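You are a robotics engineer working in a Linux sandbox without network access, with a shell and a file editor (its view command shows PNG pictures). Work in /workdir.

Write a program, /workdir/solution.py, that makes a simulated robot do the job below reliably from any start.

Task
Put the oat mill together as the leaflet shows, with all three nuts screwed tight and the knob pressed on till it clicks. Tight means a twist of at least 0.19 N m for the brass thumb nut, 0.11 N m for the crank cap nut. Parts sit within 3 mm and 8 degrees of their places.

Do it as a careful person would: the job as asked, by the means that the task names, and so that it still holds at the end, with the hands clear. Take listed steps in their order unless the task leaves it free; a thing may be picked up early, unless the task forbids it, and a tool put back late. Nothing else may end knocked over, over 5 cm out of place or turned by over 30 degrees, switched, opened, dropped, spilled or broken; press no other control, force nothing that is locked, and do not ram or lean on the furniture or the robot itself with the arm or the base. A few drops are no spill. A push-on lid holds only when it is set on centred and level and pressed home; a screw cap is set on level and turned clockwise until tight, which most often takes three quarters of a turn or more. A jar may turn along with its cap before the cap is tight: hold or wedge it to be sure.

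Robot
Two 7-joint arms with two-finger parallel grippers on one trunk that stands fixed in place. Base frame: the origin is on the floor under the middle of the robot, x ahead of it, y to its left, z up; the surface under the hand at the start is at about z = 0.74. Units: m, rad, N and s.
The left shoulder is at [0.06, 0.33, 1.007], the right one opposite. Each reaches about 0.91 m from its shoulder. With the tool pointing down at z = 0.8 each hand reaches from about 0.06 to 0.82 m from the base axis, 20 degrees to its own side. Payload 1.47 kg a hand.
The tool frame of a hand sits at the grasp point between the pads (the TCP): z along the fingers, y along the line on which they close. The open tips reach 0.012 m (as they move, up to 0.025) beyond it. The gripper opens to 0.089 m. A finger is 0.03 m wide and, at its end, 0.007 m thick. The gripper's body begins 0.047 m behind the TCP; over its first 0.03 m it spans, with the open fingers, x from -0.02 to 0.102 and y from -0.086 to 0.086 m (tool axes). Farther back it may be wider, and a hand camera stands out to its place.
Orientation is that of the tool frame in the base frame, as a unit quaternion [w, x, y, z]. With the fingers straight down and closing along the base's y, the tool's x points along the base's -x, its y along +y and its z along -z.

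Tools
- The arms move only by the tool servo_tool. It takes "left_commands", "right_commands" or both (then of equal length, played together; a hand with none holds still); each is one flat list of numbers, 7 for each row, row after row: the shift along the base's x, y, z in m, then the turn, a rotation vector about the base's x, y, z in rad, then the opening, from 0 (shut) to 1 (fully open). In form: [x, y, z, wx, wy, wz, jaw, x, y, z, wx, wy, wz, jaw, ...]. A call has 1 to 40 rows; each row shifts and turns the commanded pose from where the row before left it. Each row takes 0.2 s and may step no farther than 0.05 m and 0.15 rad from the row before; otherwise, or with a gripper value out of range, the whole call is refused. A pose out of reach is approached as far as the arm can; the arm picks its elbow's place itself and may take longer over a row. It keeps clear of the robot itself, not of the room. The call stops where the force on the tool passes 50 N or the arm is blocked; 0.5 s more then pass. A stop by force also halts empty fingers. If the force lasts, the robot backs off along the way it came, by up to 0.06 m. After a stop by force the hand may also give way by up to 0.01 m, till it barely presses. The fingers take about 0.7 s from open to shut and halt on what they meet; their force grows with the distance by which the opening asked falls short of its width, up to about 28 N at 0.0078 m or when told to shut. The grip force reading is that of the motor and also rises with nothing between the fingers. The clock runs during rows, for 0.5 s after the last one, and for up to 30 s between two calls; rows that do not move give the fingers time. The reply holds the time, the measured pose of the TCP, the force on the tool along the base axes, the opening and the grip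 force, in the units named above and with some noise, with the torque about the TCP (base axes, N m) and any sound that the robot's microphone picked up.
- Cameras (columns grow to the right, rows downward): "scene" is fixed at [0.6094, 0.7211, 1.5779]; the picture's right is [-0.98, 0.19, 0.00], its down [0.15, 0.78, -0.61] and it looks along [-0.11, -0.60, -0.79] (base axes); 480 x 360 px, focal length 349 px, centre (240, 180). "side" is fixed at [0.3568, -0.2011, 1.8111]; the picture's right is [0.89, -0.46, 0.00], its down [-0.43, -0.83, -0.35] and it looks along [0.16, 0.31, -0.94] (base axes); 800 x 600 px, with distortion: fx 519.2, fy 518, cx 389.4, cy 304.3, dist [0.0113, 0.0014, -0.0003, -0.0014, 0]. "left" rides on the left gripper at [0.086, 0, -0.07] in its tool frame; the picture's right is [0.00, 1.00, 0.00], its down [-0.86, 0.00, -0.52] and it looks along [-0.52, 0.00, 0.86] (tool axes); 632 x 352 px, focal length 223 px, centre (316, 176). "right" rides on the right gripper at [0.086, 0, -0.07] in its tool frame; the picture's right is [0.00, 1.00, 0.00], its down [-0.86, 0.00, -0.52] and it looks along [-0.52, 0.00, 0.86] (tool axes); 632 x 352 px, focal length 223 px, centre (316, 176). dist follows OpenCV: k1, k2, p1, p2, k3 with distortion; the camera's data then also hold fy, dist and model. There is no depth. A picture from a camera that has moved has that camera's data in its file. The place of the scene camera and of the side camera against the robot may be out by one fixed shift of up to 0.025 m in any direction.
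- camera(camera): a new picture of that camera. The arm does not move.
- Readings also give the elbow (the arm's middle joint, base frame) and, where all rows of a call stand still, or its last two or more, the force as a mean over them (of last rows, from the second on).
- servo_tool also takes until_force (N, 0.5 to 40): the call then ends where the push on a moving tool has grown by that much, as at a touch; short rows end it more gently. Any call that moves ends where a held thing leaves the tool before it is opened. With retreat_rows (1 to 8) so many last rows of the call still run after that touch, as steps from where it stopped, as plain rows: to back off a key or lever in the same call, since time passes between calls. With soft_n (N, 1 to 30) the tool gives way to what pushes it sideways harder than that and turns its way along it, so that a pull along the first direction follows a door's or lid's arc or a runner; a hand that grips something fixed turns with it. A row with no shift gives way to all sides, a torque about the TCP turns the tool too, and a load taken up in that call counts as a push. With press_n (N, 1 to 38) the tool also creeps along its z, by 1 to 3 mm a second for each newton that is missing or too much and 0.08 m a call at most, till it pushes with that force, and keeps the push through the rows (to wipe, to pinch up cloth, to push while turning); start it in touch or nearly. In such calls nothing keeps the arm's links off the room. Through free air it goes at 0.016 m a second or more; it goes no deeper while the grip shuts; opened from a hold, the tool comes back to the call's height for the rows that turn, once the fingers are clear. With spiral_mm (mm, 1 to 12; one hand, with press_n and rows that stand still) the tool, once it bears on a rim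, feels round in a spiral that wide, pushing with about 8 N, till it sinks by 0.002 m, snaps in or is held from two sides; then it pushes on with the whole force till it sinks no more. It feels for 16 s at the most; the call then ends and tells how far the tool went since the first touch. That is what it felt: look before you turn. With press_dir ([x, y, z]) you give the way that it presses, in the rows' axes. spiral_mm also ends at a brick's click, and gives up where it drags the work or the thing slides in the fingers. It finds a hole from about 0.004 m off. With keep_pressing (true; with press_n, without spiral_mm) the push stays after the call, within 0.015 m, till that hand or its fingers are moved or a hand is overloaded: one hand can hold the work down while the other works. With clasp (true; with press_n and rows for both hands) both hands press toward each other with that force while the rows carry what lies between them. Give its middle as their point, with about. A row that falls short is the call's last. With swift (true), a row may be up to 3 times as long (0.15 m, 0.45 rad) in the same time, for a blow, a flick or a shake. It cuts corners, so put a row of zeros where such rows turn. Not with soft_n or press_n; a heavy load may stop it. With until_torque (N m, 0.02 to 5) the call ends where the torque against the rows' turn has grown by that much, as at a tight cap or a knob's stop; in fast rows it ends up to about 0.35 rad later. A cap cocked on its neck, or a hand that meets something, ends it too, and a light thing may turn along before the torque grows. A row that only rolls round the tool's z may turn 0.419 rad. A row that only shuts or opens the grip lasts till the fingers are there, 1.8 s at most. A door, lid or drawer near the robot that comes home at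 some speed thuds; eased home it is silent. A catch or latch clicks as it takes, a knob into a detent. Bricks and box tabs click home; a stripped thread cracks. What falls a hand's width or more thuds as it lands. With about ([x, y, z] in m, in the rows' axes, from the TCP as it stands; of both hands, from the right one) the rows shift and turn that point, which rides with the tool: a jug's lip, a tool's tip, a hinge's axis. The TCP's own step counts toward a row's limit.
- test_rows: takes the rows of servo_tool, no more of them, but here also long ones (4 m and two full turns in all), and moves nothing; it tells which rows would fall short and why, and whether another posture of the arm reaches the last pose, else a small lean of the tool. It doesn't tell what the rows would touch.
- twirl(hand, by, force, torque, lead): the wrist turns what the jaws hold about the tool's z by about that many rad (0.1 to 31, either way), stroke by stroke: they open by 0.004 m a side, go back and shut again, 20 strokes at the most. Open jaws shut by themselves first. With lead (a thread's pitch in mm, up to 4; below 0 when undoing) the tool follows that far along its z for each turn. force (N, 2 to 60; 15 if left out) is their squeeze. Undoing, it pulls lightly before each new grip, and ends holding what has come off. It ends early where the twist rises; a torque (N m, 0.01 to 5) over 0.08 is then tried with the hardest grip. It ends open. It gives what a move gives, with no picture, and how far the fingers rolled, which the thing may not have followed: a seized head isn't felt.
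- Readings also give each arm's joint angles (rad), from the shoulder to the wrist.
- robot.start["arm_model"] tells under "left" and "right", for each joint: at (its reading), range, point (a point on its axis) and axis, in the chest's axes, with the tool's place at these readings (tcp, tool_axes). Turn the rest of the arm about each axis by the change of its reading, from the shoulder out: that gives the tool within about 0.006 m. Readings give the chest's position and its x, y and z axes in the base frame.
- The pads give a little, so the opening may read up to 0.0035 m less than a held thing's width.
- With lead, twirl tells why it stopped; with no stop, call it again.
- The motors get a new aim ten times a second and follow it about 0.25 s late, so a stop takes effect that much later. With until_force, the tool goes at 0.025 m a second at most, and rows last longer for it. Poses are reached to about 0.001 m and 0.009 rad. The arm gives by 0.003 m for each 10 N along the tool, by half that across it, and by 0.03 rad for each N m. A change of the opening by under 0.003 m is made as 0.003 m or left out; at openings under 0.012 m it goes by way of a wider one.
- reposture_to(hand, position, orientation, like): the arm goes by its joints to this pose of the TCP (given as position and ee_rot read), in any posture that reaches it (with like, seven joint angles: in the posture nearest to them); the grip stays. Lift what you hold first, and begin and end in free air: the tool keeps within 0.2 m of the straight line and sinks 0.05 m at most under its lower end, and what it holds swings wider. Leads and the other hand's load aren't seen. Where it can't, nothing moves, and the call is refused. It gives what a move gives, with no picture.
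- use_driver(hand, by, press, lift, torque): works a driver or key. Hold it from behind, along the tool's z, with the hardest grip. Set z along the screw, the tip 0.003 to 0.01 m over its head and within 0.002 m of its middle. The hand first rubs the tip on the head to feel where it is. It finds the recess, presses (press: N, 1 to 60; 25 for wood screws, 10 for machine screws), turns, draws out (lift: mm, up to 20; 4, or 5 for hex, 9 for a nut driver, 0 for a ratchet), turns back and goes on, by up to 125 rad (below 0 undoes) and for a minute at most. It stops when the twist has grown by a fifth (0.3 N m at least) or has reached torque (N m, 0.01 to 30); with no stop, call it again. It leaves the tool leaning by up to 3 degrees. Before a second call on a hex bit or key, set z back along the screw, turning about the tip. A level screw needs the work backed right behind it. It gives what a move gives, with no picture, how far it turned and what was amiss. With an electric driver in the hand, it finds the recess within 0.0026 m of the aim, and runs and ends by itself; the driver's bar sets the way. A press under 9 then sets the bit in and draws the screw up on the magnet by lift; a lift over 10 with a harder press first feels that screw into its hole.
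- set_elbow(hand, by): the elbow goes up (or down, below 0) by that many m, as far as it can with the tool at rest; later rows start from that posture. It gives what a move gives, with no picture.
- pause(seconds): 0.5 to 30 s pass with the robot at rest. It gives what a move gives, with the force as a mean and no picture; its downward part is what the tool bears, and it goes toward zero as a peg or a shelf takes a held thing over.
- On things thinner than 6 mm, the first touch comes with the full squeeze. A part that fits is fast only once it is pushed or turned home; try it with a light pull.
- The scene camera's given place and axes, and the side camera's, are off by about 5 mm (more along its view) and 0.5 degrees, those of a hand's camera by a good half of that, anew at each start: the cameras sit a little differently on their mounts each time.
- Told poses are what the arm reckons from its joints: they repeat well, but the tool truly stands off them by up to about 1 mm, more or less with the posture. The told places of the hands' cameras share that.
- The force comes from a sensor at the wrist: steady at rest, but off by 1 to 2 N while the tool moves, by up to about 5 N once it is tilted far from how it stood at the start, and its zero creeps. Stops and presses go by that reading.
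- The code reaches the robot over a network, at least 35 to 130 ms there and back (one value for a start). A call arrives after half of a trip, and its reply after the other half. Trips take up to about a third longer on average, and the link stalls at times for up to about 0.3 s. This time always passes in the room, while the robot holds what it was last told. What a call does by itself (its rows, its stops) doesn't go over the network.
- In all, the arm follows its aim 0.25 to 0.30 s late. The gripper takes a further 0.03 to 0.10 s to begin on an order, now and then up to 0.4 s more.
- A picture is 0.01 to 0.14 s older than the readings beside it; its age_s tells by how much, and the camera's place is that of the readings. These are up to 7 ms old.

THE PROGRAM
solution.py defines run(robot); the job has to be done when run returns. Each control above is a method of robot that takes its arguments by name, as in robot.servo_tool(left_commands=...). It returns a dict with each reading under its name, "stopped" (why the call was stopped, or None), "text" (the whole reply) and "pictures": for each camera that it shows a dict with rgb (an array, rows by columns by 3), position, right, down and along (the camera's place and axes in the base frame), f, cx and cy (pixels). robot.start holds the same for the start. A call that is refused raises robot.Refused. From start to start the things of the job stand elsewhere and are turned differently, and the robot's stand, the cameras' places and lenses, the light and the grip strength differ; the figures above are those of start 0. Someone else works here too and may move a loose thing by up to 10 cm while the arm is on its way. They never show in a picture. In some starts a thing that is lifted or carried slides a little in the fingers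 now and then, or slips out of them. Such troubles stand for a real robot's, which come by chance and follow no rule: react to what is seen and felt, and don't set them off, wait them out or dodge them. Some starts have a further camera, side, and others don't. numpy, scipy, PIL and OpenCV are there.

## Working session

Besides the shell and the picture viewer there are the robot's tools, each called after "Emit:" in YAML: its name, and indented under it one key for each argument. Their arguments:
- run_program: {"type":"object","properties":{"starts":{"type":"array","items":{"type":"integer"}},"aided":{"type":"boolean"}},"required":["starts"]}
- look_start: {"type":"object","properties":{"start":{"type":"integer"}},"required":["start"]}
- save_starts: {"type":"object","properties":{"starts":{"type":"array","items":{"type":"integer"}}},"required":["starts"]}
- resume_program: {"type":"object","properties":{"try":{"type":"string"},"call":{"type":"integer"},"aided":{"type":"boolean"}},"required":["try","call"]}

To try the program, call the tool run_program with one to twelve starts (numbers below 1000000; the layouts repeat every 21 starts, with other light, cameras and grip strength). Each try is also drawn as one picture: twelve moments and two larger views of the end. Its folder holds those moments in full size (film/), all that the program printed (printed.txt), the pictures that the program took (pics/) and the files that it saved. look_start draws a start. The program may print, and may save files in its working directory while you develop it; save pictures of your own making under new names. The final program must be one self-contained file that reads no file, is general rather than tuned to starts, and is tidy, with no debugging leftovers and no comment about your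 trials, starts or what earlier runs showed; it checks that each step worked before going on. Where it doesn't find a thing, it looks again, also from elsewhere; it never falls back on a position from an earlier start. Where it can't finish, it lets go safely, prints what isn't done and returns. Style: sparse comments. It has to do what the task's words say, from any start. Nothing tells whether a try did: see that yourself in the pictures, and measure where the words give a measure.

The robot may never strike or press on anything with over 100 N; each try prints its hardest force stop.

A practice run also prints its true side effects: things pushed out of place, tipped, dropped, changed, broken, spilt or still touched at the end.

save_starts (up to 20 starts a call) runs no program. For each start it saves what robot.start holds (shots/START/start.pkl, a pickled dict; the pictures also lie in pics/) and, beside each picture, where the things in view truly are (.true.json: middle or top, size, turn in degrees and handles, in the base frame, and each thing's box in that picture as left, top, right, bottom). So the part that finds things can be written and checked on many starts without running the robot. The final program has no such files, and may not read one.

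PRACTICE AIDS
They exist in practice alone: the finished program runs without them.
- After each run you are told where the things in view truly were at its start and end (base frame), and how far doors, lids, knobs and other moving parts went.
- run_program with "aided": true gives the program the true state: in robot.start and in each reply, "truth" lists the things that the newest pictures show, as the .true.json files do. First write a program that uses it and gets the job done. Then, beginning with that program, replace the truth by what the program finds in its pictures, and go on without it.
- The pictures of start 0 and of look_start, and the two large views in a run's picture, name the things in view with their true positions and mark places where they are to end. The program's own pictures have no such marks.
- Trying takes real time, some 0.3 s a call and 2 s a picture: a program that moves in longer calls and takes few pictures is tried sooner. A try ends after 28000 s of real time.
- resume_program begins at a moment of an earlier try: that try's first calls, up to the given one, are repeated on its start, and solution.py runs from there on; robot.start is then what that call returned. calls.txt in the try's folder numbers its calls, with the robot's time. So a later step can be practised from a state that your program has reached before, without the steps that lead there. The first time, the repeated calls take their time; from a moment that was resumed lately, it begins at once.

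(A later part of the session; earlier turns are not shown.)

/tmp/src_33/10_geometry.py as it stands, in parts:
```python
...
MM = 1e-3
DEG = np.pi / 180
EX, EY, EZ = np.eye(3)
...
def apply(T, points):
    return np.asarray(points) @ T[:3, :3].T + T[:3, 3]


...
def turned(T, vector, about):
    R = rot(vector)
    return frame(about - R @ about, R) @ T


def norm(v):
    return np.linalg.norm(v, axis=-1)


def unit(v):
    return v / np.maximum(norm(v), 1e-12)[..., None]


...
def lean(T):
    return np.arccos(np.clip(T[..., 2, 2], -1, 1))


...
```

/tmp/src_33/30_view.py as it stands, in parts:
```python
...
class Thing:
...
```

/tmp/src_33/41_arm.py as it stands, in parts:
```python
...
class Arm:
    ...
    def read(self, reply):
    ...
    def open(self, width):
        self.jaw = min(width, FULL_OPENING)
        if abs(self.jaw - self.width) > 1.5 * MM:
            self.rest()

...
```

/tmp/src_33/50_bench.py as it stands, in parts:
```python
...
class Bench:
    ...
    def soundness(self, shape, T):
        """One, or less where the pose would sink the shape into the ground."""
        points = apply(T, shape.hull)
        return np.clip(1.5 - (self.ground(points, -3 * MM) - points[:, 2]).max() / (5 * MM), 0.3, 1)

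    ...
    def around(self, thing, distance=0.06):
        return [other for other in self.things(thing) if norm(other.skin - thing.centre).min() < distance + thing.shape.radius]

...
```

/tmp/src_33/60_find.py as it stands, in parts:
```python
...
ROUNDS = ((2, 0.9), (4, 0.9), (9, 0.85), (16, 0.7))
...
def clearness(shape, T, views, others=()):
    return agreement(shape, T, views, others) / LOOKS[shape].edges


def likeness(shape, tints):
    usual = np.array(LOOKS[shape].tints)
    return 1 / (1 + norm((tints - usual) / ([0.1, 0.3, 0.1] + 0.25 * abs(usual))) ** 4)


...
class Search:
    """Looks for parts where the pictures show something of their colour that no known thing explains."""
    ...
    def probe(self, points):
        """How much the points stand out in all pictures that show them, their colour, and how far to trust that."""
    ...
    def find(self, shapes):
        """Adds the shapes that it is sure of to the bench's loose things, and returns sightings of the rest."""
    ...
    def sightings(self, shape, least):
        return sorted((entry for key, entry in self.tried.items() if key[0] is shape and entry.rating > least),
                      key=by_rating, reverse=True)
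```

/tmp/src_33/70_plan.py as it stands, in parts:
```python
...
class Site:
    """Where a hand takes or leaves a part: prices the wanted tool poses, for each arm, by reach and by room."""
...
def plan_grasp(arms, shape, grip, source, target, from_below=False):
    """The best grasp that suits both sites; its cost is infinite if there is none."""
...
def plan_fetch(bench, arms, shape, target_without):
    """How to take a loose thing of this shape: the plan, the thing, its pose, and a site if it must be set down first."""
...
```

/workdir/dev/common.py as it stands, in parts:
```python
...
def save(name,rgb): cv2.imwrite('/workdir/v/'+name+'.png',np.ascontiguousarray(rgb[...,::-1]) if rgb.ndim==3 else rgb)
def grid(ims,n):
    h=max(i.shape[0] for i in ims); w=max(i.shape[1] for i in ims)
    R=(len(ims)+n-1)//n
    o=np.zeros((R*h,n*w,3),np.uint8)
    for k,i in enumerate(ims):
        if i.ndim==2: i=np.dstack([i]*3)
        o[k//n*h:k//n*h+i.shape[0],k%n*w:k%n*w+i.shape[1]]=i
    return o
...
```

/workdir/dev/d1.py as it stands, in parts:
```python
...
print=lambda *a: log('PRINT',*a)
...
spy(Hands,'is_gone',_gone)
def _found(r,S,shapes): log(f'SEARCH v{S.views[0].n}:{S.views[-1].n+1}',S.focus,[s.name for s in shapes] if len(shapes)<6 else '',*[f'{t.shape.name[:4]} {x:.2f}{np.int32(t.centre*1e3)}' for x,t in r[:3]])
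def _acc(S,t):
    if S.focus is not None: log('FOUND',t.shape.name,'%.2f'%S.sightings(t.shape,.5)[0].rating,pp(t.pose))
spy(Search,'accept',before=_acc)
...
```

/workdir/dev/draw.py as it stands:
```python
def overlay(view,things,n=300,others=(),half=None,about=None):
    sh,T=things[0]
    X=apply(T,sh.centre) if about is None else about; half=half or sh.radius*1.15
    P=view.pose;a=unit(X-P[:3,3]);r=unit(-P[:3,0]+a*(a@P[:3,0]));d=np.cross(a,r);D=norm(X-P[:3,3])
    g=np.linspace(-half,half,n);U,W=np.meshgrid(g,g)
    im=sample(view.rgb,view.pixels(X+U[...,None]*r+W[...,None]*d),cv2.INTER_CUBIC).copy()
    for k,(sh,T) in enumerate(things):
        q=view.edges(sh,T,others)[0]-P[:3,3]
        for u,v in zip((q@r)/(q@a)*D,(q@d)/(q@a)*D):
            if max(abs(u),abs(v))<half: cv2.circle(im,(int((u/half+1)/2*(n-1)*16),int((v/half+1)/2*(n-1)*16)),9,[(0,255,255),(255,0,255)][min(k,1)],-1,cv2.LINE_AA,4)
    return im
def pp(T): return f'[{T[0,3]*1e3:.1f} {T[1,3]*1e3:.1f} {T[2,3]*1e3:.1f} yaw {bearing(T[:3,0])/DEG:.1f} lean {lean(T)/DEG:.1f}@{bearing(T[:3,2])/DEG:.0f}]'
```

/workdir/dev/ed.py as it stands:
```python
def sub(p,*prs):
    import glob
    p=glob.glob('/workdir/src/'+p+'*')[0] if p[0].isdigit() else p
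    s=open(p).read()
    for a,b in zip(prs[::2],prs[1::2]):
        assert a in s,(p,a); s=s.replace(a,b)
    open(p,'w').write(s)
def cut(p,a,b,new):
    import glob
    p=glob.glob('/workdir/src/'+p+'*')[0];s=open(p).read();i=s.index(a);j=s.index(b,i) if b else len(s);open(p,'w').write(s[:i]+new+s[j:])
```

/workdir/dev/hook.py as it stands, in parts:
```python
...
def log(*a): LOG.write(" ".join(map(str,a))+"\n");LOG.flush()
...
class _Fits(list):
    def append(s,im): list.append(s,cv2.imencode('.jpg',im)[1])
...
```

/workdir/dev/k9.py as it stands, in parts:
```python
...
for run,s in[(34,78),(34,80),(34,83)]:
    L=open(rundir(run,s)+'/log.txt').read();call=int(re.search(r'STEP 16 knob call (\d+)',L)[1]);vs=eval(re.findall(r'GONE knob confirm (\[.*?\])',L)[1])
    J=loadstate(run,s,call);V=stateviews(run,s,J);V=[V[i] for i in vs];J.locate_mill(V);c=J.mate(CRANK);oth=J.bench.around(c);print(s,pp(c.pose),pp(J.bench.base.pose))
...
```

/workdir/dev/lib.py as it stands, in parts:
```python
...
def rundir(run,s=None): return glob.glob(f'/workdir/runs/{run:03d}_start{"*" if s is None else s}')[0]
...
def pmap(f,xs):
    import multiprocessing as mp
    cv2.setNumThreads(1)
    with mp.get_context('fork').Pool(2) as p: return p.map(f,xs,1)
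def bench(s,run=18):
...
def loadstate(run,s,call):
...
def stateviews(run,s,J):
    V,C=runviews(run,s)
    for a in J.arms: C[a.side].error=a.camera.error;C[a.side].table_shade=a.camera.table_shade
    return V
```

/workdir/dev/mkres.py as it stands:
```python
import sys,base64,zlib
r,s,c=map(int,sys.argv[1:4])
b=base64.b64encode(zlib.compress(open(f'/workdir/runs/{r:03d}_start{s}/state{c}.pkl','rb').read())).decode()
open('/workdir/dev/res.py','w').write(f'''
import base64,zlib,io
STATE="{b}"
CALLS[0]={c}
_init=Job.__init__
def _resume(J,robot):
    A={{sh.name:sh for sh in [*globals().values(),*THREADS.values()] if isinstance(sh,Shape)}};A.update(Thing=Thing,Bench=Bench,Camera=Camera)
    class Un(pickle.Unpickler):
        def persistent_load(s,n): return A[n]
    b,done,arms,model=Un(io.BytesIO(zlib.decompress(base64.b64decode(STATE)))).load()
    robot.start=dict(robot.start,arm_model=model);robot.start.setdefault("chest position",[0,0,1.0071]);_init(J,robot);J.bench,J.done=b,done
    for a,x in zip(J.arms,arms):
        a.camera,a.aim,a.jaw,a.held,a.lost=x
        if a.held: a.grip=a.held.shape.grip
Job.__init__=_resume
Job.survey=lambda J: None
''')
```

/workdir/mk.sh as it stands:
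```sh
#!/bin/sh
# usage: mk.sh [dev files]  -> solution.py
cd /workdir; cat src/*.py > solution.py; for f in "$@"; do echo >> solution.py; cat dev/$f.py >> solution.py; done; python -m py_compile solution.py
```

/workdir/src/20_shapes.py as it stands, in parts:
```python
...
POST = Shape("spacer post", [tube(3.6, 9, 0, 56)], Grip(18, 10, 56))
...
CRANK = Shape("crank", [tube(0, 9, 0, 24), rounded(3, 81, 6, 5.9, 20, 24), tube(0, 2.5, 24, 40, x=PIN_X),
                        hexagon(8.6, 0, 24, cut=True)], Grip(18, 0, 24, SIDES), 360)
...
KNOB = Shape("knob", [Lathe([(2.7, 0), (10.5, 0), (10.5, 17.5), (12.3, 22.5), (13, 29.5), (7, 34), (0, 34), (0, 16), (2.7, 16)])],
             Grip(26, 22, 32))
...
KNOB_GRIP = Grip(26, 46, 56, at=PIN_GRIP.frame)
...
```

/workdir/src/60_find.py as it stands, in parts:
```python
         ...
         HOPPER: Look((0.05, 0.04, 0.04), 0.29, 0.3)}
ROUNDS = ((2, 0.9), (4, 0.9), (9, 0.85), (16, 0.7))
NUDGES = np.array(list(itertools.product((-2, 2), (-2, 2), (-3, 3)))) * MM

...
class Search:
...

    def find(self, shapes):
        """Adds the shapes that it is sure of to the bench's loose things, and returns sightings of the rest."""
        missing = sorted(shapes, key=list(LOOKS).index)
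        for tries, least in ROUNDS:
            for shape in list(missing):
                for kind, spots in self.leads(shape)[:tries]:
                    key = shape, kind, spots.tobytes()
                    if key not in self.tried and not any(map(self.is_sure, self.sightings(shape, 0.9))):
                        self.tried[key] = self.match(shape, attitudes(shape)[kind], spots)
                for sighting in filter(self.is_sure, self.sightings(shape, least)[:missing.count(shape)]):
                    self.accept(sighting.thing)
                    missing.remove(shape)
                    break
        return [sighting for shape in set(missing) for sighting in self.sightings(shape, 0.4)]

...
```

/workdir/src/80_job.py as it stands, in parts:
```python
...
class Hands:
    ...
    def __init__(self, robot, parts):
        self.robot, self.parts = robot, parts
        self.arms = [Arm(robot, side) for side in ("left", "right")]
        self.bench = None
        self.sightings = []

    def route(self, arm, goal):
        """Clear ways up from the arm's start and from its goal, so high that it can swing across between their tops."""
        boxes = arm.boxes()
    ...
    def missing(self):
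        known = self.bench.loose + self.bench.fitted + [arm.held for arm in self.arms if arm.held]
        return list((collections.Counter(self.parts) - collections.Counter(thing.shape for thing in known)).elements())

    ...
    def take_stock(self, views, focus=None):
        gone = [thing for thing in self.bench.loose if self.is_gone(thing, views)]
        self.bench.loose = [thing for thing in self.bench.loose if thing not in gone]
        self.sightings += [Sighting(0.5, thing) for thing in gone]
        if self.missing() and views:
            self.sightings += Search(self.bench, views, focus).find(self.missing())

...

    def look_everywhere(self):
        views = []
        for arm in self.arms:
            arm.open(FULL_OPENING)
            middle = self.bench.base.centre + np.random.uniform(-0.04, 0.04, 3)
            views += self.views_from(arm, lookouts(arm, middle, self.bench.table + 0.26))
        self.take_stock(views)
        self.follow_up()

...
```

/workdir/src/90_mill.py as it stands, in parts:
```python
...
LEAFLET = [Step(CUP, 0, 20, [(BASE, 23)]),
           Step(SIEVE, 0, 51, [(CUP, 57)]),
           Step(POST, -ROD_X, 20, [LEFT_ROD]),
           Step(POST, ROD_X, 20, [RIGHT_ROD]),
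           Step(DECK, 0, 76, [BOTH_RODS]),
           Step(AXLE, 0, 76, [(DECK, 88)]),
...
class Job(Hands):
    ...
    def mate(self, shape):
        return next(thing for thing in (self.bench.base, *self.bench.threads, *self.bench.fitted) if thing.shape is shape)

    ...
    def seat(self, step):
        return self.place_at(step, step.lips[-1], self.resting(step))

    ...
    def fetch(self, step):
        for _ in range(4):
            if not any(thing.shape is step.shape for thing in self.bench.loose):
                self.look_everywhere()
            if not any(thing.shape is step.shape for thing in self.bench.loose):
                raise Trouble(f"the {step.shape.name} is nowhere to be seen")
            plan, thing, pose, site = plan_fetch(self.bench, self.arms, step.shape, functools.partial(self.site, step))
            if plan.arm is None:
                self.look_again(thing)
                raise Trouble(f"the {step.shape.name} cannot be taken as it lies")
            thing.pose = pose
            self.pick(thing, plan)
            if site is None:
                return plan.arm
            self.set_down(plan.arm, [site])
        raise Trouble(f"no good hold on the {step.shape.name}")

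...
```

```bash
cd /workdir; grep "SEARCH\|^STEP 10" runs/034_start69/log.txt </dev/null | cut -c1-150 | head -32
```

```text
SEARCH v0:26 None  flou 0.99[362 405 757] flou 0.99[362 406 757] flou 0.99[362 406 757]
SEARCH v26:32 [0.57 0.06 0.74] ['flour sieve', 'spacer post', 'ring burr', 'thumb nut', 'knob'] flou 0.42[825  -3 760] ring 0.42[798 131 763] ring 0.4
SEARCH v32:38 [0.36 0.41 0.74] ['flour sieve', 'spacer post', 'ring burr', 'thumb nut'] spac 0.41[516 211 764]
SEARCH v38:44 [ 0.56 -0.34  0.74] ['spacer post', 'ring burr', 'thumb nut'] spac 0.49[ 653 -135  766] spac 0.43[ 663 -154  768] spac 0.43[ 663 -154  7
SEARCH v44:50 [0.62 0.13 0.74] ['spacer post', 'ring burr'] spac 0.65[625 134 753] spac 0.65[625 134 753] ring 0.41[839 -21 762]
SEARCH v50:56 [0.74 0.35 0.74] ['spacer post', 'ring burr', 'knob'] spac 0.53[625 134 753]
SEARCH v56:62 [ 0.65 -0.14  0.74] ['spacer post', 'knob'] spac 0.93[625 135 750] spac 0.44[508 238 762] knob 1.18[573  60 763]
SEARCH v62:68 [0.51 0.24 0.74] ['spacer post', 'knob'] spac 0.58[626 134 753] spac 0.50[626 141 755] spac 0.48[624 133 758]
STEP 10 spacer post call 597
SEARCH v172:198 None ['spacer post', 'knob'] spac 0.74[624 134 752] spac 0.67[624 134 752] spac 0.46[623 137 761]
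SEARCH v198:204 [0.57 0.06 0.74] ['spacer post', 'knob'] spac 0.75[624 134 753] spac 0.75[624 134 753] spac 0.75[624 134 753]
SEARCH v204:210 [0.62 0.13 0.74] ['spacer post'] spac 0.68[415 -61 758] spac 0.65[625 134 753] spac 0.65[625 134 753]
SEARCH v210:216 [ 0.42 -0.06  0.74] ['spacer post']
SEARCH v216:222 [ 0.44 -0.01  0.74] ['spacer post'] spac 0.62[625 117 756]
STEP 10 spacer post call 746
SEARCH v222:248 None ['spacer post'] spac 0.69[625 134 752] spac 0.64[625 134 752]
SEARCH v248:254 [0.63 0.13 0.74] ['spacer post'] spac 0.72[416 -60 759] spac 0.63[625 134 753] spac 0.40[625 134 757]
SEARCH v254:260 [ 0.42 -0.06  0.74] ['spacer post']
STEP 10 spacer post call 850
SEARCH v260:286 None ['spacer post'] spac 0.81[624 134 752] spac 0.54[624 136 758] spac 0.43[624 127 759]
SEARCH v286:292 [0.62 0.13 0.74] ['spacer post'] spac 0.68[440 -11 763] spac 0.66[625 134 753] spac 0.55[412 -62 757]
SEARCH v292:298 [ 0.44 -0.01  0.74] ['spacer post'] spac 0.55[625 117 757]
SEARCH v298:304 [ 0.41 -0.06  0.74] ['spacer post'] spac 0.55[620 109 764]
STEP 10 spacer post call 978
SEARCH v304:330 None ['spacer post'] spac 0.77[625 134 752] spac 0.67[624 134 752]
SEARCH v330:336 [0.63 0.13 0.74] ['spacer post'] spac 0.68[625 134 753] spac 0.68[625 134 753] spac 0.63[440 -11 762]
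SEARCH v336:342 [ 0.44 -0.01  0.74] ['spacer post'] spac 0.44[621 123 761]
STEP 10 spacer post call 1081
SEARCH v342:368 None ['spacer post'] spac 0.78[624 133 752] spac 0.77[624 133 752] spac 0.51[623 134 763]
SEARCH v368:374 [0.62 0.13 0.74] ['spacer post'] spac 0.67[625 134 753] spac 0.66[625 134 753] spac 0.43[440 -22 763]
SEARCH v374:380 [ 0.44 -0.02  0.74] ['spacer post'] spac 0.61[624 134 752]
STEP 10 spacer post call 1183
```

```bash
cd /workdir/dev; grep -n "def soundness" -A16 ../src/50_bench.py </dev/null; cat > p1.py <<'E'
from lib import *
J=loadstate(34,69,746);V=stateviews(34,69,J);b=J.bench;W=V[248:254]
S=Search(b,W,np.array([.625,.134,b.table]));r=S.find([POST])
t=[t for x,t in r if norm(t.centre-[.625,.134,.753])<.01][0];T=t.pose;oth=b.around(t,.08);print(pp(T))
f,_,tr=S.probe(apply(T,POST.hull-MM*unit(POST.hull-POST.centre)));ti=np.median(S.probe(apply(T,POST.bulk))[1],axis=0)
print(clearness(POST,T,W,oth),b.soundness(POST,T),np.percentile(f[tr>.3],20),ti,likeness(POST,ti))
save('a',grid([overlay(v,[(POST,T)],330,oth,half=.05) for v in W],3))
E
python p1.py
```

```text
135:    def soundness(self, shape, T):
136-        """One, or less where the pose would sink the shape into the ground."""
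137-        points = apply(T, shape.hull)
138-        return np.clip(1.5 - (self.ground(points, -3 * MM) - points[:, 2]).max() / (5 * MM), 0.3, 1)
139-
140-    def is_taken(self, thing):
141-        """Whether a known part fills much of the same room."""
142-        for other in self.loose + self.fitted:
143-            local = apply(inv(other.pose) @ thing.pose, thing.shape.bulk)
144-            if ((local > other.shape.box[0] - MM) & (local < other.shape.box[1] + MM)).all(1).mean() > 0.35:
145-                return True
146-        return False
147-
148-    def free_spots(self, shape, count):
149-        """Level places with room for the shape, near the mill and the robot; a slat has to lie as the board does."""
150-        radius, ends = (0.04, (-0.05, 0, 0.05)) if shape in SLATS else (shape.radius, (0,))
151-        spots = apply(self.board.pose, lattice(*self.extent, 0.01).reshape(-1, 3))
[653.0 134.3 756.7 yaw -6.0 lean 97.4@-180]
0.8480957959185269 1.0 1.0500009 [ 0.06   -1.075   0.0783] 0.2967010998902056
```

View /workdir/v/a.png

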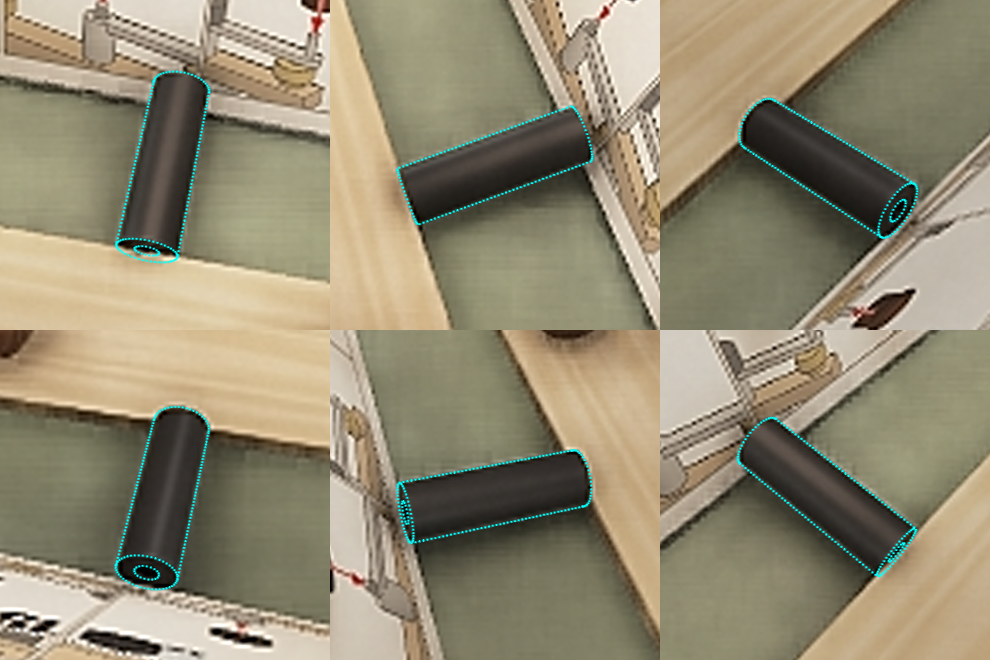

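```bash
cd /workdir/dev; cat > /tmp/e.py <<'E'
from ed import *
sub('60','(9, 0.85), (16, 0.7))','(9, 0.85), (16, 0.7))\nLAST_RESORTS = ((16, 0.6), (16, 0.5))',
'def find(self, shapes):','def find(self, shapes, need=0):','for tries, least in ROUNDS:','for tries, least in ROUNDS + LAST_RESORTS[:need]:')
sub('80','''        self.sightings = []

''','''        self.sightings = []
        self.searches = 0

''','focus).find(self.missing())','focus).find(self.missing(), self.searches)',
'''    def look_everywhere(self):
        views = []
''','''    def look_everywhere(self):
        views = []
        self.searches += 1
''')
sub('90','''is nowhere to be seen")
''','''is nowhere to be seen")
            self.searches = 0
''')
E
PYTHONPATH=. python /tmp/e.py; sed -i 's/def _found(r,S,shapes):/def _found(r,S,shapes,*a):/; s/S.sightings(t.shape,.5)/S.sightings(t.shape,.4)/' d1.py; cd ..; dev/lg 34 66 240 270 150 | grep "PLAN\|load\|SLID\|sunk\|locate\|pick\|base"; dev/pr 34 66 266 400 | cut -c1-900;  dev/lg 34 66 420 470 150 | grep "PLAN\|load\|SLID\|sunk\|locate\|pick\|base" | head; dev/pr 34 66 440 490 | cut -c1-500
```

```text
 sunk spacer post 19.1 for 14.0 off [-0.1 -0.4]
PLAN burr deck [478.3 -51.4 749.3 yaw 119.6 lean 0.0@-131] cost 3.1 left pitch 0 w 56+16 cpu 168
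 fit20 pick burr deck v[71] [477.9 -52.6 749.3 yaw 119.4 lean 0.0@-116] moved [-0.4 -1.2 -0. ] [ 0. -0. -0.2] ag 0.61
 fit21 pick burr deck v[71, 72] [477.9 -52.4 749.2 yaw 119.4 lean 0.0@-89] moved [-0.1 0.2 -0.1] [0. 0. 0.] ag 0.55
 fit22 fit_load burr deck v[73] [-15.1 -0.4 23.7 yaw 180.0 lean 180.0@167] moved [-1. -0.4 -0.1] [ 0. -0.1 -0. ] ag 0.54
 load [-15.1 -0.4 23.8 yaw 180.0 lean 180.0@156] v74 ag 0.72/0.77
 load [-15.1 -0.4 23.7 yaw 180.0 lean 180.0@142] v76 ag 0.70/0.77
 fit23 fit base v[75, 76] [632.4 88.5 748.6 yaw -90.1 lean 0.0@87] moved [ 0.2 -0.8 -1.4] [-0. 0. 0.] ag 0.72
 sunk burr deck 179.8 for 180 off [0. 0.]
 load [-15.1 -0.4 23.7 yaw 180.0 lean 180.0@165] v77 ag 0.67/0.77
 fit24 locate thread at 0 v[75, 76, 77] [632.6 88.5 750.0 yaw -90.1 lean 0.0@-0] moved [0.2 0. 0. ] [ 0. 0. -0.] ag 0.00
 load [-15.1 -0.4 23.7 yaw -180.0 lean 180.0@57] v78 ag 0.68/0.77
 load [-15.1 -0.4 23.7 yaw -180.0 lean 179.9@9] v79 ag 0.67/0.77
0.6,-0.2,0.1:169.1 -0.8,-0.1,-0.:156.9 -1.,-0.1,-0.:157.1 -1.,0.6,-0.:156.8 -1.9,0.9,-0.:157.0 -1.6,0.1,0.4:157.1 -1.8,0.3,-0.7:156.6 -1.4,-0.7,-0.6:156.9 -2.5,-0.5,-0.1:156.7 -1.6,0.8,-0.1:156.8 -1.4,-0.7,0.2:157.0 -1.,0.1,-0.1:157.0 -1.6,0.4,0.5:156.6 -1.8,-0.6,0.6:156.8 -1.4,0.7,-0.6:156.9 -1.3,0.9,0.4:157.1 -1.6,0.3,0.7:156.9 -1.6,0.1,-0.6:156.8 -1.7,-0.3,-0.9:156.6 -2.2,-0.6,-0.4:157.0 -1.8,-0.4,-1.:156.7 -1.7,0.5,0.6:157.0 -1.8,-0.,0.9:156.7 -1.9,0.9,-0.4:156.9 -2.2,-0.2,-0.4:156.9 -2.,1.1,-1.1:157.0 -1.6,-0.4,1.:158.2 -1.6,-0.7,1.:157.8 -1.5,0.4,1.:156.9 -2.4,0.5,-0.6:156.9 -2.,0.3,0.1:156.8 -2.,-0.7,-1.:157.0 -1.7,0.1,0.9:157.1 -0.7,-0.3,0.2:157.1 -1.8,0.9,-0.7:156.9 -1.8,-0.4,0.9:157.8 -2.1,-0.3,1.2:157.9 -1.8,0.3,-0.1:156.6 -1.9,0.4,-0.1:156.5 -2.5,0.2,-0.1:156.4
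PLAN burr deck [492.1 91.7 749.3 yaw 89.9 lean 0.0@-91] cost 3.1 left pitch 0 w 56+16 cpu 181
 fit25 pick burr deck v[126] [492.6 91.4 749.3 yaw 90.1 lean 0.0@-94] moved [ 0.5 -0.3 -0. ] [ 0. -0. 0.2] ag 0.60
 fit26 pick burr deck v[126, 127] [492.6 91.5 749.3 yaw 90.1 lean 0.1@-98] moved [-0.1 0. -0. ] [ 0.1 -0. 0. ] ag 0.56
 fit27 fit_load burr deck v[128] [-14.0 -0.4 24.0 yaw 179.9 lean 180.0@140] moved [-0.4 -0.4 0.2] [ 0. -0.1 -0.1] ag 0.55
 load [-14.0 -0.4 24.0 yaw 179.9 lean 180.0@120] v129 ag 0.74/0.78
 SLID burr deck 2 [-13.8 -0.4 25.6 yaw 179.9 lean 178.0@180] v131 ag 0.69/0.78
 fit28 fit base v[130, 131] [632.2 88.8 748.5 yaw -89.5 lean 0.0@97] moved [-0.2 0.3 -1.4] [-0. -0. 0.6] ag 0.69
 sunk burr deck 179.7 for 180 off [0. 0.]
 load [-13.8 -0.4 25.6 yaw 179.9 lean 178.0@180] v132 ag 0.67/0.78
 fit29 locate thread at 0 v[130, 131, 132] [632.4 88.8 750.0 yaw -89.6 lean 0.0@7] moved [0.2 0.1 0.1] [-0. 0. -0.] ag 0.00

sunk burr deck 179.7 for 180 off [0. 0.]
 0.4,0.,0.1:169.0 -0.9,-0.3,-0.1:168.6 -0.7,0.6,0.1:168.7 -0.7,0.1,-0.6:168.6 0.9,-0.7,0.1:169.0 -0.1,-0.2,0.5:169.0 0.2,0.3,-0.1:169.0 -0.,-0.8,-0.1:169.3 -1.5,0.,0.:157.2 -1.1,-0.8,-0.3:156.9 -1.6,-0.7,-0.:157.0 -2.4,-0.6,-0.5:156.9 
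sunk burr deck 153.6 for 153.5 off [-2.   0.4]
sunk burr deck 83.0 for 84.0 off [-0.2  0.3]
sunk burr deck 75.5 for 70.0 off [ 0.7 -0.2]
```

```bash
cd /workdir; grep -n "^BASE\|^THREADS\|^DECK" -A3 src/20_shapes.py </dev/null | cut -c1-170; awk '/#270 /{f=1} /#345 /{f=0} f&&/servo/' runs/034_start66/log.txt </dev/null | sed 's/  */ /g; s/w5.*M/M/; s/row.*//; s/ [0-9]*s l servo//; s/{.until_force.: /uf/' | cut -c1-125
```

```text
183:BASE = Shape("base", [rounded(-95, 95, 50, 12, 0, 19), tube(28.5, 32, 19, 22), *RODS], period=180, step=3)
184:THREADS = {x: Shape(f"thread at {x}", [tube(0, 2.8, 155, 168, x=rod) for rod in (-ROD_X, ROD_X) if x in (rod, 0)], period=180, step=0.6)
185-           for x in (-ROD_X, 0, ROD_X)}
186-CUP = Shape("flour cup", [Lathe([(0, 0), (27, 0), (27, 37), (24.5, 37), (24.5, 2), (0, 2)])],
187-            Grip(54, 8, 37), step=2)
--
191:DECK = Shape("burr deck", [tube(23, 27, 12, 20), block(-28, 28, 4.2, 12, 20, cut=True), block(-82, 82, 28, 0, 12),
192-                           tube(0, 17.5, 0, 12, cut=True), block(-1.5, 1.5, 18, 8, 12), tube(0, 7, 0, 12),
193-                           tube(0, 3.3, 0, 12, cut=True), *ROD_HOLES],
194-             Grip(56, 0, 12, SIDES, (0, -14, 14, -28, 28)), 180, 2)
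 #270 11 [ 0. 0. -11.6] uf4.8} -> [632.3 103.5 929.5] F [-1.5 -0.1 2.4] M [ 0.12 0.01 -0.03] 
 #272 2 [0.8 0. 4.3] uf10} -> [632.3 103.6 930.9] F [-3.5 0.1 -1.5] M [ 0.07 0.01 -0.04] 
 #273 1 [-0.5 0.1 0. ] -> [632.3 103.6 930.9] F [-3.4 -0.1 -1.6] w55.9 
 #274 6 [ 0. 0. -3.8] uf8} -> [632.1 103.5 929.5] F [-1.4 -0.3 1.9] M [ 0.06 0. -0.05] 
 #276 2 [-0.4 0.9 4. ] uf10} -> [631.9 104.5 932. ] F [-0.6 -0.5 -1.1] M [ 0.06 -0.02 -0.04] 
 #277 7 [ 0. 0. -4.9] uf4.8} -> [632.1 104.2 929.3] F [-1.2 -0.2 2.7] M [ 0.11 -0.01 -0.03] 
 #279 3 [-0.9 -0.4 4.6] uf10} -> [631.1 104.5 931.7] F [-0.2 -0.8 -1.2] M [ 0.1 -0.03 0. ] 
 #280 6 [ 0. 0. -4.7] uf4.8} -> [631.1 104.5 929.5] F [-1.1 -0.2 2.5] M [ 0.11 -0.03 0.01] 
 #282 3 [ 0.4 -0.4 5. ] uf10} -> [631.5 104.3 931.2] F [-0.6 -0.6 -1.2] M [ 0.1 -0.03 -0.03] 
 #283 6 [ 0. 0. -4.3] uf4.8} -> [631.4 103.8 928.9] F [-1. 0. 1.3] M [-0.13 -0.02 -0.06] 
 #285 2 [ 0.2 -0.3 4.3] uf10} -> [631.7 103.6 932. ] F [-0.2 -0.6 -1.2] M [ 0.1 -0.01 0.02] 
 #286 7 [ 0. 0. -5.] uf4.8} -> [631.5 103.6 929. ] F [-1.2 -0.4 2.8] M [0.31 0.01 0.06] 
 #288 3 [-0.3 -0.7 4.5] uf10} -> [631.6 102.8 931.2] F [-0.4 -0.4 -1.3] M [ 0.1 -0.05 0. ] 
 #289 6 [ 0. 0. -4.2] uf4.8} -> [631.8 102.8 929.4] F [-1.3 0.3 2.6] M [ 0.12 -0.01 0.03] 
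 #291 3 [-1.2 0.4 4.5] uf10} -> [630.6 103. 931.9] F [ 0.3 -0.6 -1.4] M [ 0.1 -0.05 -0.02] 
 #292 7 [ 0. 0. -4.9] uf4.8} -> [630.5 103. 929.3] F [-1.1 0.2 2.6] M [0.1 0. 0. ] 
 #294 3 [1.5 2.1 4.7] uf10} -> [631.2 104.5 932. ] F [-0.4 -2.3 -1.7] M [ 0.08 -0.04 0. ] 
 #295 7 [ 0. 0. -5.1] uf4.8} -> [631.5 104.3 929.3] F [-0.5 -1.7 0.1] M [ 0.06 -0.04 -0.03] {'stopped': "stopped in 
 #297 2 [-0.1 -1.7 2.1] uf10} -> [631.4 103.1 931.3] F [-0.4 -0.2 -0.9] M [ 0.12 -0.06 0. ] 
 #298 6 [ 0. 0. -4.4] uf4.8} -> [631.6 102.8 929.4] F [-1.5 0.2 3. ] M [ 0.15 -0.03 -0.02] 
 #300 3 [1.5 0.6 4.5] uf10} -> [632.4 103.7 931.6] F [-3.1 0. -0.1] M [0.12 0.02 0.07] 
 #301 1 [-0.3 0.1 0. ] -> [632.4 103.7 931.6] F [-3.2 -0.1 -0.1] w55.9 
 #302 6 [ 0. 0. -4.5] uf8} -> [632.1 103.6 929.3] F [-1.9 -0.1 3. ] M [0.15 0.01 0.04] 
 #304 3 [-1.6 0.1 4.5] uf10} -> [631.1 103.8 931.6] F [-0.4 -0.7 -0.9] M [ 0.12 -0.05 0.01] 
 #305 6 [ 0. 0. -4.6] uf4.8} -> [631.3 103.7 928.9] F [-1. -0.8 2.5] M [ 0.31 -0.03 0.02] 
 #307 2 [-0.6 -0.8 4.2] uf10} -> [631.1 103.4 930.9] F [ 2.6 -0.4 -1.4] M [ 0.15 -0.11 -0.15] 
 #308 1 [0.4 0.1 0. ] -> [631.3 103.5 931.1] F [ 0.2 -0.9 -1.5] w55.9 
 #309 6 [ 0. 0. -4.] uf8} -> [631. 102.9 929.3] F [-1. -0.3 2.5] M [ 0.1 -0.02 -0.07] 
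 #311 3 [1.2 1.3 4.2] uf10} -> [631.7 104.3 931.7] F [-0.3 -0.6 -1. ] M [ 0.12 -0.04 0. ] 
 #312 6 [ 0. 0. -4.7] uf4.8} -> [631.8 104.2 929.3] F [-1.4 -0.2 2.9] M [0.21 0. 0.05] 
 #314 3 [0. 0.6 4.8] uf10} -> [631.6 104.5 932.1] F [-0.2 -3.1 -0.4] M [ 0.08 -0.03 -0.05] 
 #315 7 [ 0. 0. -5.3] uf4.8} -> [631.7 104.4 929.4] F [-1.7 -2.8 3.8] M [ 0.18 -0.04 -0.06] {'stopped': "stopped in 
 #317 2 [-0.3 -1. 2.3] uf10} -> [631.5 104. 931.4] F [-0.5 -0.8 -2.3] M [ 0.11 -0.05 -0.29] 
 #318 6 [ 0. 0. -4.5] uf4.8} -> [631.4 103.7 929.3] F [-1.7 -0.3 2.9] M [ 0.04 -0.04 -0.26] {'stopped': "stopped in 
 #320 2 [ 0.8 -0.3 2.2] uf10} -> [631.7 103.8 931.4] F [-2.3 -0.4 -1.6] M [0.08 0. 0.11] 
 #321 6 [ 0. 0. -4.7] uf4.8} -> [631.6 103.5 929.3] F [-0.7 -0.9 -0.3] M [ 0.14 -0.03 0.03] {'stopped': "stopped in 
 #323 2 [-0.5 -0.7 2. ] uf10} -> [631.4 103.2 931.5] F [-0.5 -0.7 -0.6] M [ 0.13 -0.03 0.22] 
 #324 6 [ 0. 0. -4.5] uf4.8} -> [631.6 103. 929.1] F [-1.5 -0.3 3.1] M [0.17 0.05 0.31] 
 #326 3 [-0.7 -1. 4.3] uf10} -> [630.7 102.9 931.3] F [ 0.6 1.5 -0.5] M [ 0.11 -0.02 0.06] 
 #327 1 [0.1 0.3 0. ] -> [630.8 102.9 931.3] F [ 0.6 1.9 -0.4] w55.9 
 #328 6 [ 0. 0. -4.3] uf8} -> [630.9 102.8 929.3] F [0.6 2.2 2.4] M [ 0.09 -0.02 0.02] 
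 #330 3 [1. 1.2 4.7] uf10} -> [631.7 103.1 930.7] F [ 1. -0.6 -2. ] M [ 0.2 -0.04 0.53] 
 #331 6 [ 0. 0. -3.9] uf4.8} -> [631.5 103. 929.2] F [-0.1 -1.8 2.2] M [ 0.07 -0.02 0.55] 
 #333 2 [-0.5 1. 3.7] uf10} -> [631.2 104.5 931.5] F [ 0.7 -1.1 -0.9] M [ 0.11 -0.06 -0.25] 
 #334 6 [ 0. 0. -4.7] uf4.8} -> [631.2 103.9 929.3] F [-1. -0.1 3.5] M [ 0.08 -0.03 -0.03] {'stopped': "stopped in 
 #336 2 [ 0.5 -0. 2.2] uf10} -> [631.3 104.1 931.3] F [-2.4 0. -1.2] M [ 0.19 0.01 -0.23] 
 #337 1 [-0.3 0.1 0. ] -> [631.2 104.1 931.3] F [-0.7 -0.1 -0.6] w55.9 
 #338 6 [ 0. 0. -4.4] uf8} -> [631.1 103.3 929. ] F [-0.8 -0.3 3.2] M [ 0.11 0.05 -0.62] 
 #340 2 [-0.7 0.5 4.1] uf10} -> [631.4 104.3 931.2] F [-0.3 -1.2 -0.7] M [ 0.12 -0.03 0. ] 
 #341 6 [ 0. 0. -4.5] uf4.8} -> [631.2 104.2 929.2] F [ 1.9 -2.6 2. ] M [ 0.19 -0.08 0.07] 
 #343 3 [-0.5 -0.8 4.7] uf10} -> [630.8 104.2 930.7] F [ 3. -2.7 -1.8] M [ 0.19 -0.11 0.29] 
 #344 1 [ 0.5 -0.3 0. ] -> [631.2 103.7 931.1] F [ 1.2 -0.2 -1.3] w55.9 
```

```bash
cd /workdir; python - <<'E'
import glob,re,collections
R=collections.defaultdict(list)
for f in sorted(glob.glob('runs/03[24]_start*[0-9]/log.txt')):
    for blk in open(f).read().split('\nSTEP ')[1:]:
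        n=blk.split(' call')[0];z=[float(x) for x in re.findall(r'PROBING z([\d.]+)',blk)];g=[]
        for x in z:
            if g and abs(x-g[-1][0])<3: g[-1].append(x)
            else: g.append([x])
        for e in g: R[n].append((round(e[0]),len(e)))
for n,v in sorted(R.items(),key=lambda x:int(x[0].split()[0])): print(n,' '.join(f'{a}x{b}' for a,b in sorted(v)))
E
```

```text
0 flour cup 24x1
2 spacer post 84x1 155x2 156x1 167x2
3 spacer post 76x1 156x2 156x2 156x2 166x1 166x2 167x1 167x2 167x3 167x6
4 burr deck 155x7 156x2 156x3 156x3 156x3 156x8 157x1 157x1 157x2 157x3 157x4 157x7 157x8 157x12 157x18 157x39 158x2 159x2 168x2 169x1 169x1 169x8
5 axle 86x38 87x3 87x4 97x40 98x2 107x8 110x5
6 cone burr 96x6 97x2 97x6 163x1 170x1 172x4 172x5 172x5 173x3 175x6 175x7 176x1 176x2 177x6 178x1 178x3 178x5 178x9
7 ring burr 92x9 93x2 95x5 96x1 96x6 97x1 97x1
9 spacer post 149x1 155x2 156x3 156x3 166x2 166x4 167x2 167x2 167x3 167x5
10 spacer post 155x2 156x2 166x2 166x5 167x1 167x1 167x2 167x4 168x4
11 bridge 155x2 156x3 156x3 156x4 157x1 157x2 157x2 157x2 157x3 157x4 157x5 157x15 158x1 158x1 158x8 158x10 167x5 168x1 168x2 169x1
12 thumb nut 167x1 167x2 168x2 168x3 168x3 168x3 168x4 168x9 169x5
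13 thumb nut 167x3 167x4 168x3 169x1
14 crank 165x1 166x1 168x1 169x6 177x1 178x9 178x14 178x15 179x5
16 knob 189x1 192x33 193x1 193x6 195x2
```

```bash
cd /workdir/dev; cat > k10.py <<'E'
from lib import *
import re
def one(x):
    run,s=x;L=open(rundir(run,s)+'/log.txt').read();call=int(re.search(r'STEP 16 knob call (\d+)',L)[1])
    J=loadstate(run,s,call);c=J.mate(CRANK);P=c.pose;out=[];k=Thing(KNOB,P);J.bench.fitted.append(k)
    for a in(-30,-8,8,30):
        c.pose=turned(P,a*DEG*EZ,P[:3,3]);k.pose=J.seat(LEAFLET[-1]);site=Site(J.bench,c.pose,.01,k);t=time.time();p=plan_grasp(J.arms,CRANK,KNOB_GRIP,site,site)
        out.append(f'{p.cost:.1f} {p.arm and p.arm.side[0]} p{p.arm and round(180-lean(p.grasp)/DEG)} {time.time()-t:.0f}s')
    return f'{s} {pp(J.bench.base.pose)[:14]} '+' | '.join(out)
for l in pmap(one,[(34,s) for s in(78,79,80,83,66)]): print(l)
J=loadstate(34,69,746);V=stateviews(34,69,J);b=J.bench
print(Search(b,V[248:254],np.array([.625,.134,b.table])).find([POST],1),[t.shape.name for t in b.loose])
p,th,pose,site=plan_fetch(b,J.arms,POST,functools.partial(J.site,LEAFLET[10]));print(p.cost,p.arm and p.arm.side,p.arm and 180-lean(p.grasp)/DEG,site and pp(site.pose))
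E
python k10.py; python mkres.py 34 80 712; cd ..; ./mk.sh draw hook d1 res
```

```text
78 [681.7 91.3 74 1.2 l p0 0s | 1.3 l p5 0s | 1.3 l p10 0s | 1.4 l p15 0s
79 [582.2 -10.5 7 1.2 l p0 0s | 1.2 l p0 0s | 1.2 r p0 0s | 1.2 r p0 0s
80 [580.1 -10.0 7 1.2 l p0 0s | 1.2 l p0 0s | 1.2 r p0 0s | 1.2 r p0 0s
83 [681.4 -10.4 7 1.2 r p0 0s | 1.2 r p0 0s | 1.3 r p5 0s | 1.3 r p10 0s
66 [632.4 88.3 74 1.2 l p0 0s | 1.2 l p0 0s | 1.3 l p5 0s | 1.3 l p5 0s
[Sighting(rating=np.float64(0.7182405172857049), thing=<lib.Thing object at 0x7f0012f36ab0>), Sighting(rating=np.float64(0.6332740636246236), thing=<lib.Thing object at 0x7f0012f364b0>), Sighting(rating=np.float64(0.40497087139680915), thing=<lib.Thing object at 0x7f0012f37170>)] ['bridge', 'thumb nut', 'crank', 'cap nut', 'thumb nut', 'knob']
Traceback (most recent call last):
  File "/workdir/dev/k10.py", line 13, in <module>
    p,th,pose,site=plan_fetch(b,J.arms,POST,functools.partial(J.site,LEAFLET[10]));print(p.cost,p.arm and p.arm.side,p.arm and 180-lean(p.grasp)/DEG,site and pp(site.pose))
                   ~~~~~~~~~~^^^^^^^^^^^^^^^^^^^^^^^^^^^^^^^^^^^^^^^^^^^^^^^^^^^^^
  File "solution", line 1492, in plan_fetch
ValueError: min() iterable argument is empty
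```

Emit:
resume_program:
  try: "034_start80"
  call: 712

```text
start 80: the program ran to its end; ended at 1816 s after 135 calls; force stops 0; side effects: none; picture: runs/035_start80/film.png
truly, at the start (base frame, m): flour cup middle [0.401, 0.171, 0.767], turned 43.0 degrees; flour sieve middle [0.735, 0.38, 0.749], turned 134.0 degrees; spacer post middle [0.736, 0.274, 0.768], turned 19.0 degrees; spacer post middle [0.614, 0.111, 0.777], turned -41.0 degrees; spacer post middle [0.632, 0.25, 0.777], turned -90.0 degrees; spacer post middle [0.388, 0.233, 0.777], turned 6.0 degrees; burr deck middle [0.475, -0.01, 0.759], turned -90.0 degrees; mill axle middle [0.632, -0.175, 0.806], turned -90.0 degrees; cone burr middle [0.796, -0.239, 0.754], turned -145.0 degrees; ring burr middle [0.442, 0.334, 0.76], turned -172.0 degrees; mill hopper middle [0.584, 0.415, 0.761], turned 1.0 degrees; mill bridge middle [0.382, 0.004, 0.755], turned -64.0 degrees; mill crank middle [0.384, -0.142, 0.757], turned 176.0 degrees; brass thumb nut middle [0.349, -0.235, 0.748], turned 33.0 degrees; brass thumb nut middle [0.695, -0.343, 0.757], turned -50.0 degrees; crank cap nut middle [0.542, -0.315, 0.758], turned -90.0 degrees
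truly, at the end (base frame, m): flour cup middle [0.582, -0.01, 0.787], turned 10.0 degrees; flour sieve middle [0.583, -0.011, 0.809], turned 99.0 degrees; spacer post middle [0.582, -0.075, 0.865], turned 115.0 degrees; spacer post middle [0.582, 0.056, 0.797], turned 121.0 degrees; spacer post middle [0.582, 0.056, 0.865], turned -142.0 degrees; spacer post middle [0.582, -0.076, 0.797], turned 147.0 degrees; burr deck middle [0.582, -0.01, 0.835], turned 90.0 degrees; mill axle middle [0.582, -0.01, 0.882], turned -31.0 degrees; cone burr middle [0.582, -0.01, 0.854], turned -152.0 degrees; ring burr middle [0.583, -0.01, 0.848], turned -89.0 degrees; mill hopper middle [0.583, -0.011, 0.866], turned 151.0 degrees; mill bridge middle [0.582, -0.01, 0.899], turned 90.0 degrees; mill crank middle [0.581, -0.047, 0.924], turned -91.0 degrees; brass thumb nut middle [0.582, -0.076, 0.913], turned 109.0 degrees; brass thumb nut middle [0.582, 0.056, 0.913], turned 82.0 degrees; crank cap nut middle [0.582, -0.01, 0.938], turned 110.0 degrees
```

```bash
cd /workdir/dev; cat > /tmp/e.py <<'E'
from ed import *
sub('60','self.sightings(shape, least)[:missing.count(shape)])','self.sightings(shape, least)[:None if need else missing.count(shape)])')
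E
PYTHONPATH=. python /tmp/e.py; sed -i '/^for l in pmap/d' k10.py; python k10.py; cd ..; grep "locate\|STEP\|PRINT\|sunk\|load\|SLID\|heard\|fit base" runs/035_start80/log.txt </dev/null | sed 's/  */ /g' | cut -c1-150
```

```text
[] ['bridge', 'thumb nut', 'crank', 'cap nut', 'thumb nut', 'knob', 'spacer post']
4.47108884211057 left 89.99999999999999 None
STEP 15 cap nut call 712
 fit2 fit_load cap nut v[2] [-0.5 0.1 27.6 yaw 130.0 lean 179.9@-1] moved [-0.1 0.1 -0.1] [-0. -0. -0.] ag 0.64
 load [-0.6 0.1 27.6 yaw 130.0 lean 179.9@-1] v3 ag 0.73/0.77
 load [-0.6 0.1 27.6 yaw 130.0 lean 179.9@-1] v5 ag 0.67/0.77
 fit3 fit base v[4, 5] [581.8 -9.6 748.6 yaw -90.2 lean 0.0@-60] moved [-2.1 -0.7 -0.4] [0. 0. 0.4] ag 0.56
 sunk cap nut 201.4 for 201 off [0. 0.]
 load [-0.5 0.1 27.6 yaw 130.1 lean 179.9@-0] v6 ag 0.68/0.77
 fit4 locate crank v[4, 5, 6] [581.0 -9.9 905.0 yaw -89.7 lean 0.7@-56] moved [ 0.9 -0. -0.4] [0.6 0.4 0.4] ag 0.39
 sunk cap nut 189.5 for 189.4 off [0. 0.]
 sunk cap nut 189.5 for 194.4 off [0. 0.]
 sunk cap nut 186.8 for 180.4 off [ 0.4 -0. ]
 fit5 fit base v[8, 9, 10, 11, 12, 13] [582.0 -9.1 749.6 yaw -90.1 lean 0.0@5] moved [0.2 0.5 0.5] [-0. 0. 0.1] ag 0.56
 fit6 locate crank v[8, 9, 10, 11, 12, 13] [581.9 -9.1 905.2 yaw -91.6 lean 0.4@-80] moved [0.2 0.3 0.4] [-0.3 -0.3 -0.5] ag 0.34
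 fit7 locate crank v[14] [581.9 -8.9 905.3 yaw -92.5 lean 0.5@-69] moved [-0.5 0.2 -0. ] [ 0.1 0.1 -1. ] ag 0.27
 fit8 fit base v[15] [580.3 -10.1 748.4 yaw -90.1 lean 0.0@38] moved [-1.7 -1. -0.6] [-0. 0. -0.] ag 0.61
 fit9 locate cap nut v[15] [581.9 -10.1 935.4 yaw -84.6 lean 0.0@136] moved [ 2.1 0.6 -0. ] [-0. -0. -0.] ag 0.71
STEP 16 knob call 776
 fit10 fit base v[17, 18, 19, 20, 21, 22] [582.0 -9.0 749.4 yaw -90.2 lean 0.0@-16] moved [1.7 1.1 0.4] [ 0. 0. -0.1] ag 0.56
 fit11 locate crank v[17, 18, 19, 20, 21, 22] [582.2 -8.7 905.5 yaw -90.8 lean 0.9@-104] moved [-0.1 -0.3 -0.2] [ 0.4 -0.3 0.9] ag 0.30
 fit14 fit_load knob v[27] [-16.3 -0.1 29.2 yaw -0.5 lean 119.9@0] moved [-0.1 -0.1 -0.1] [ 0.1 -0.2 -0. ] ag 0.47
 load [-16.4 -0.1 29.2 yaw -0.4 lean 119.9@0] v28 ag 0.68/0.69
 load [-16.5 -0.1 29.0 yaw -0.3 lean 119.9@0] v30 ag 0.50/0.69
 fit15 fit base v[29, 30] [582.7 -8.3 749.0 yaw -90.3 lean 0.0@175] moved [ 0.7 0.7 -0. ] [-0. -0. -0.1] ag 0.62
 sunk knob 206.9 for 207 off [0. 0.]
 load [-16.5 -0.1 28.9 yaw -0.4 lean 119.9@0] v31 ag 0.45/0.69
 fit16 locate crank v[29, 30, 31] [581.7 -7.8 905.5 yaw -90.8 lean 0.9@-101] moved [-1.1 0.2 -0. ] [0. 0.1 0.1] ag 0.02
 sunk knob 181.2 for 182.0 off [ 0.2 -0. ]
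 sunk knob 181.2 for 187.0 off [0. 0.]
 sunk knob 180.0 for 173.0 off [ 0.3 -0.3]
 #831 1789s r servo 6 [0. 0. 0.] {'press_n': 19, 'press_dir': [0, 0, -1]} -> [582.2 -83.2 984.9] F [-2.4 -1.4 17.6] w0.0 {'heard': 'snap'} 
 fit17 fit base v[34, 35, 36, 37, 38, 39] [582.2 -8.7 749.0 yaw -90.2 lean 0.0@-64] moved [-0.4 -0.4 -0. ] [0. 0. 0.1] ag 0.59
 fit18 locate crank v[34, 35, 36, 37, 38, 39] [581.8 -8.8 905.7 yaw -90.9 lean 0.9@-112] moved [ 0.3 -0.6 0.2] [-0.1 -0.2 -0.2] ag 0.20
PRINT The mill is assembled.
```

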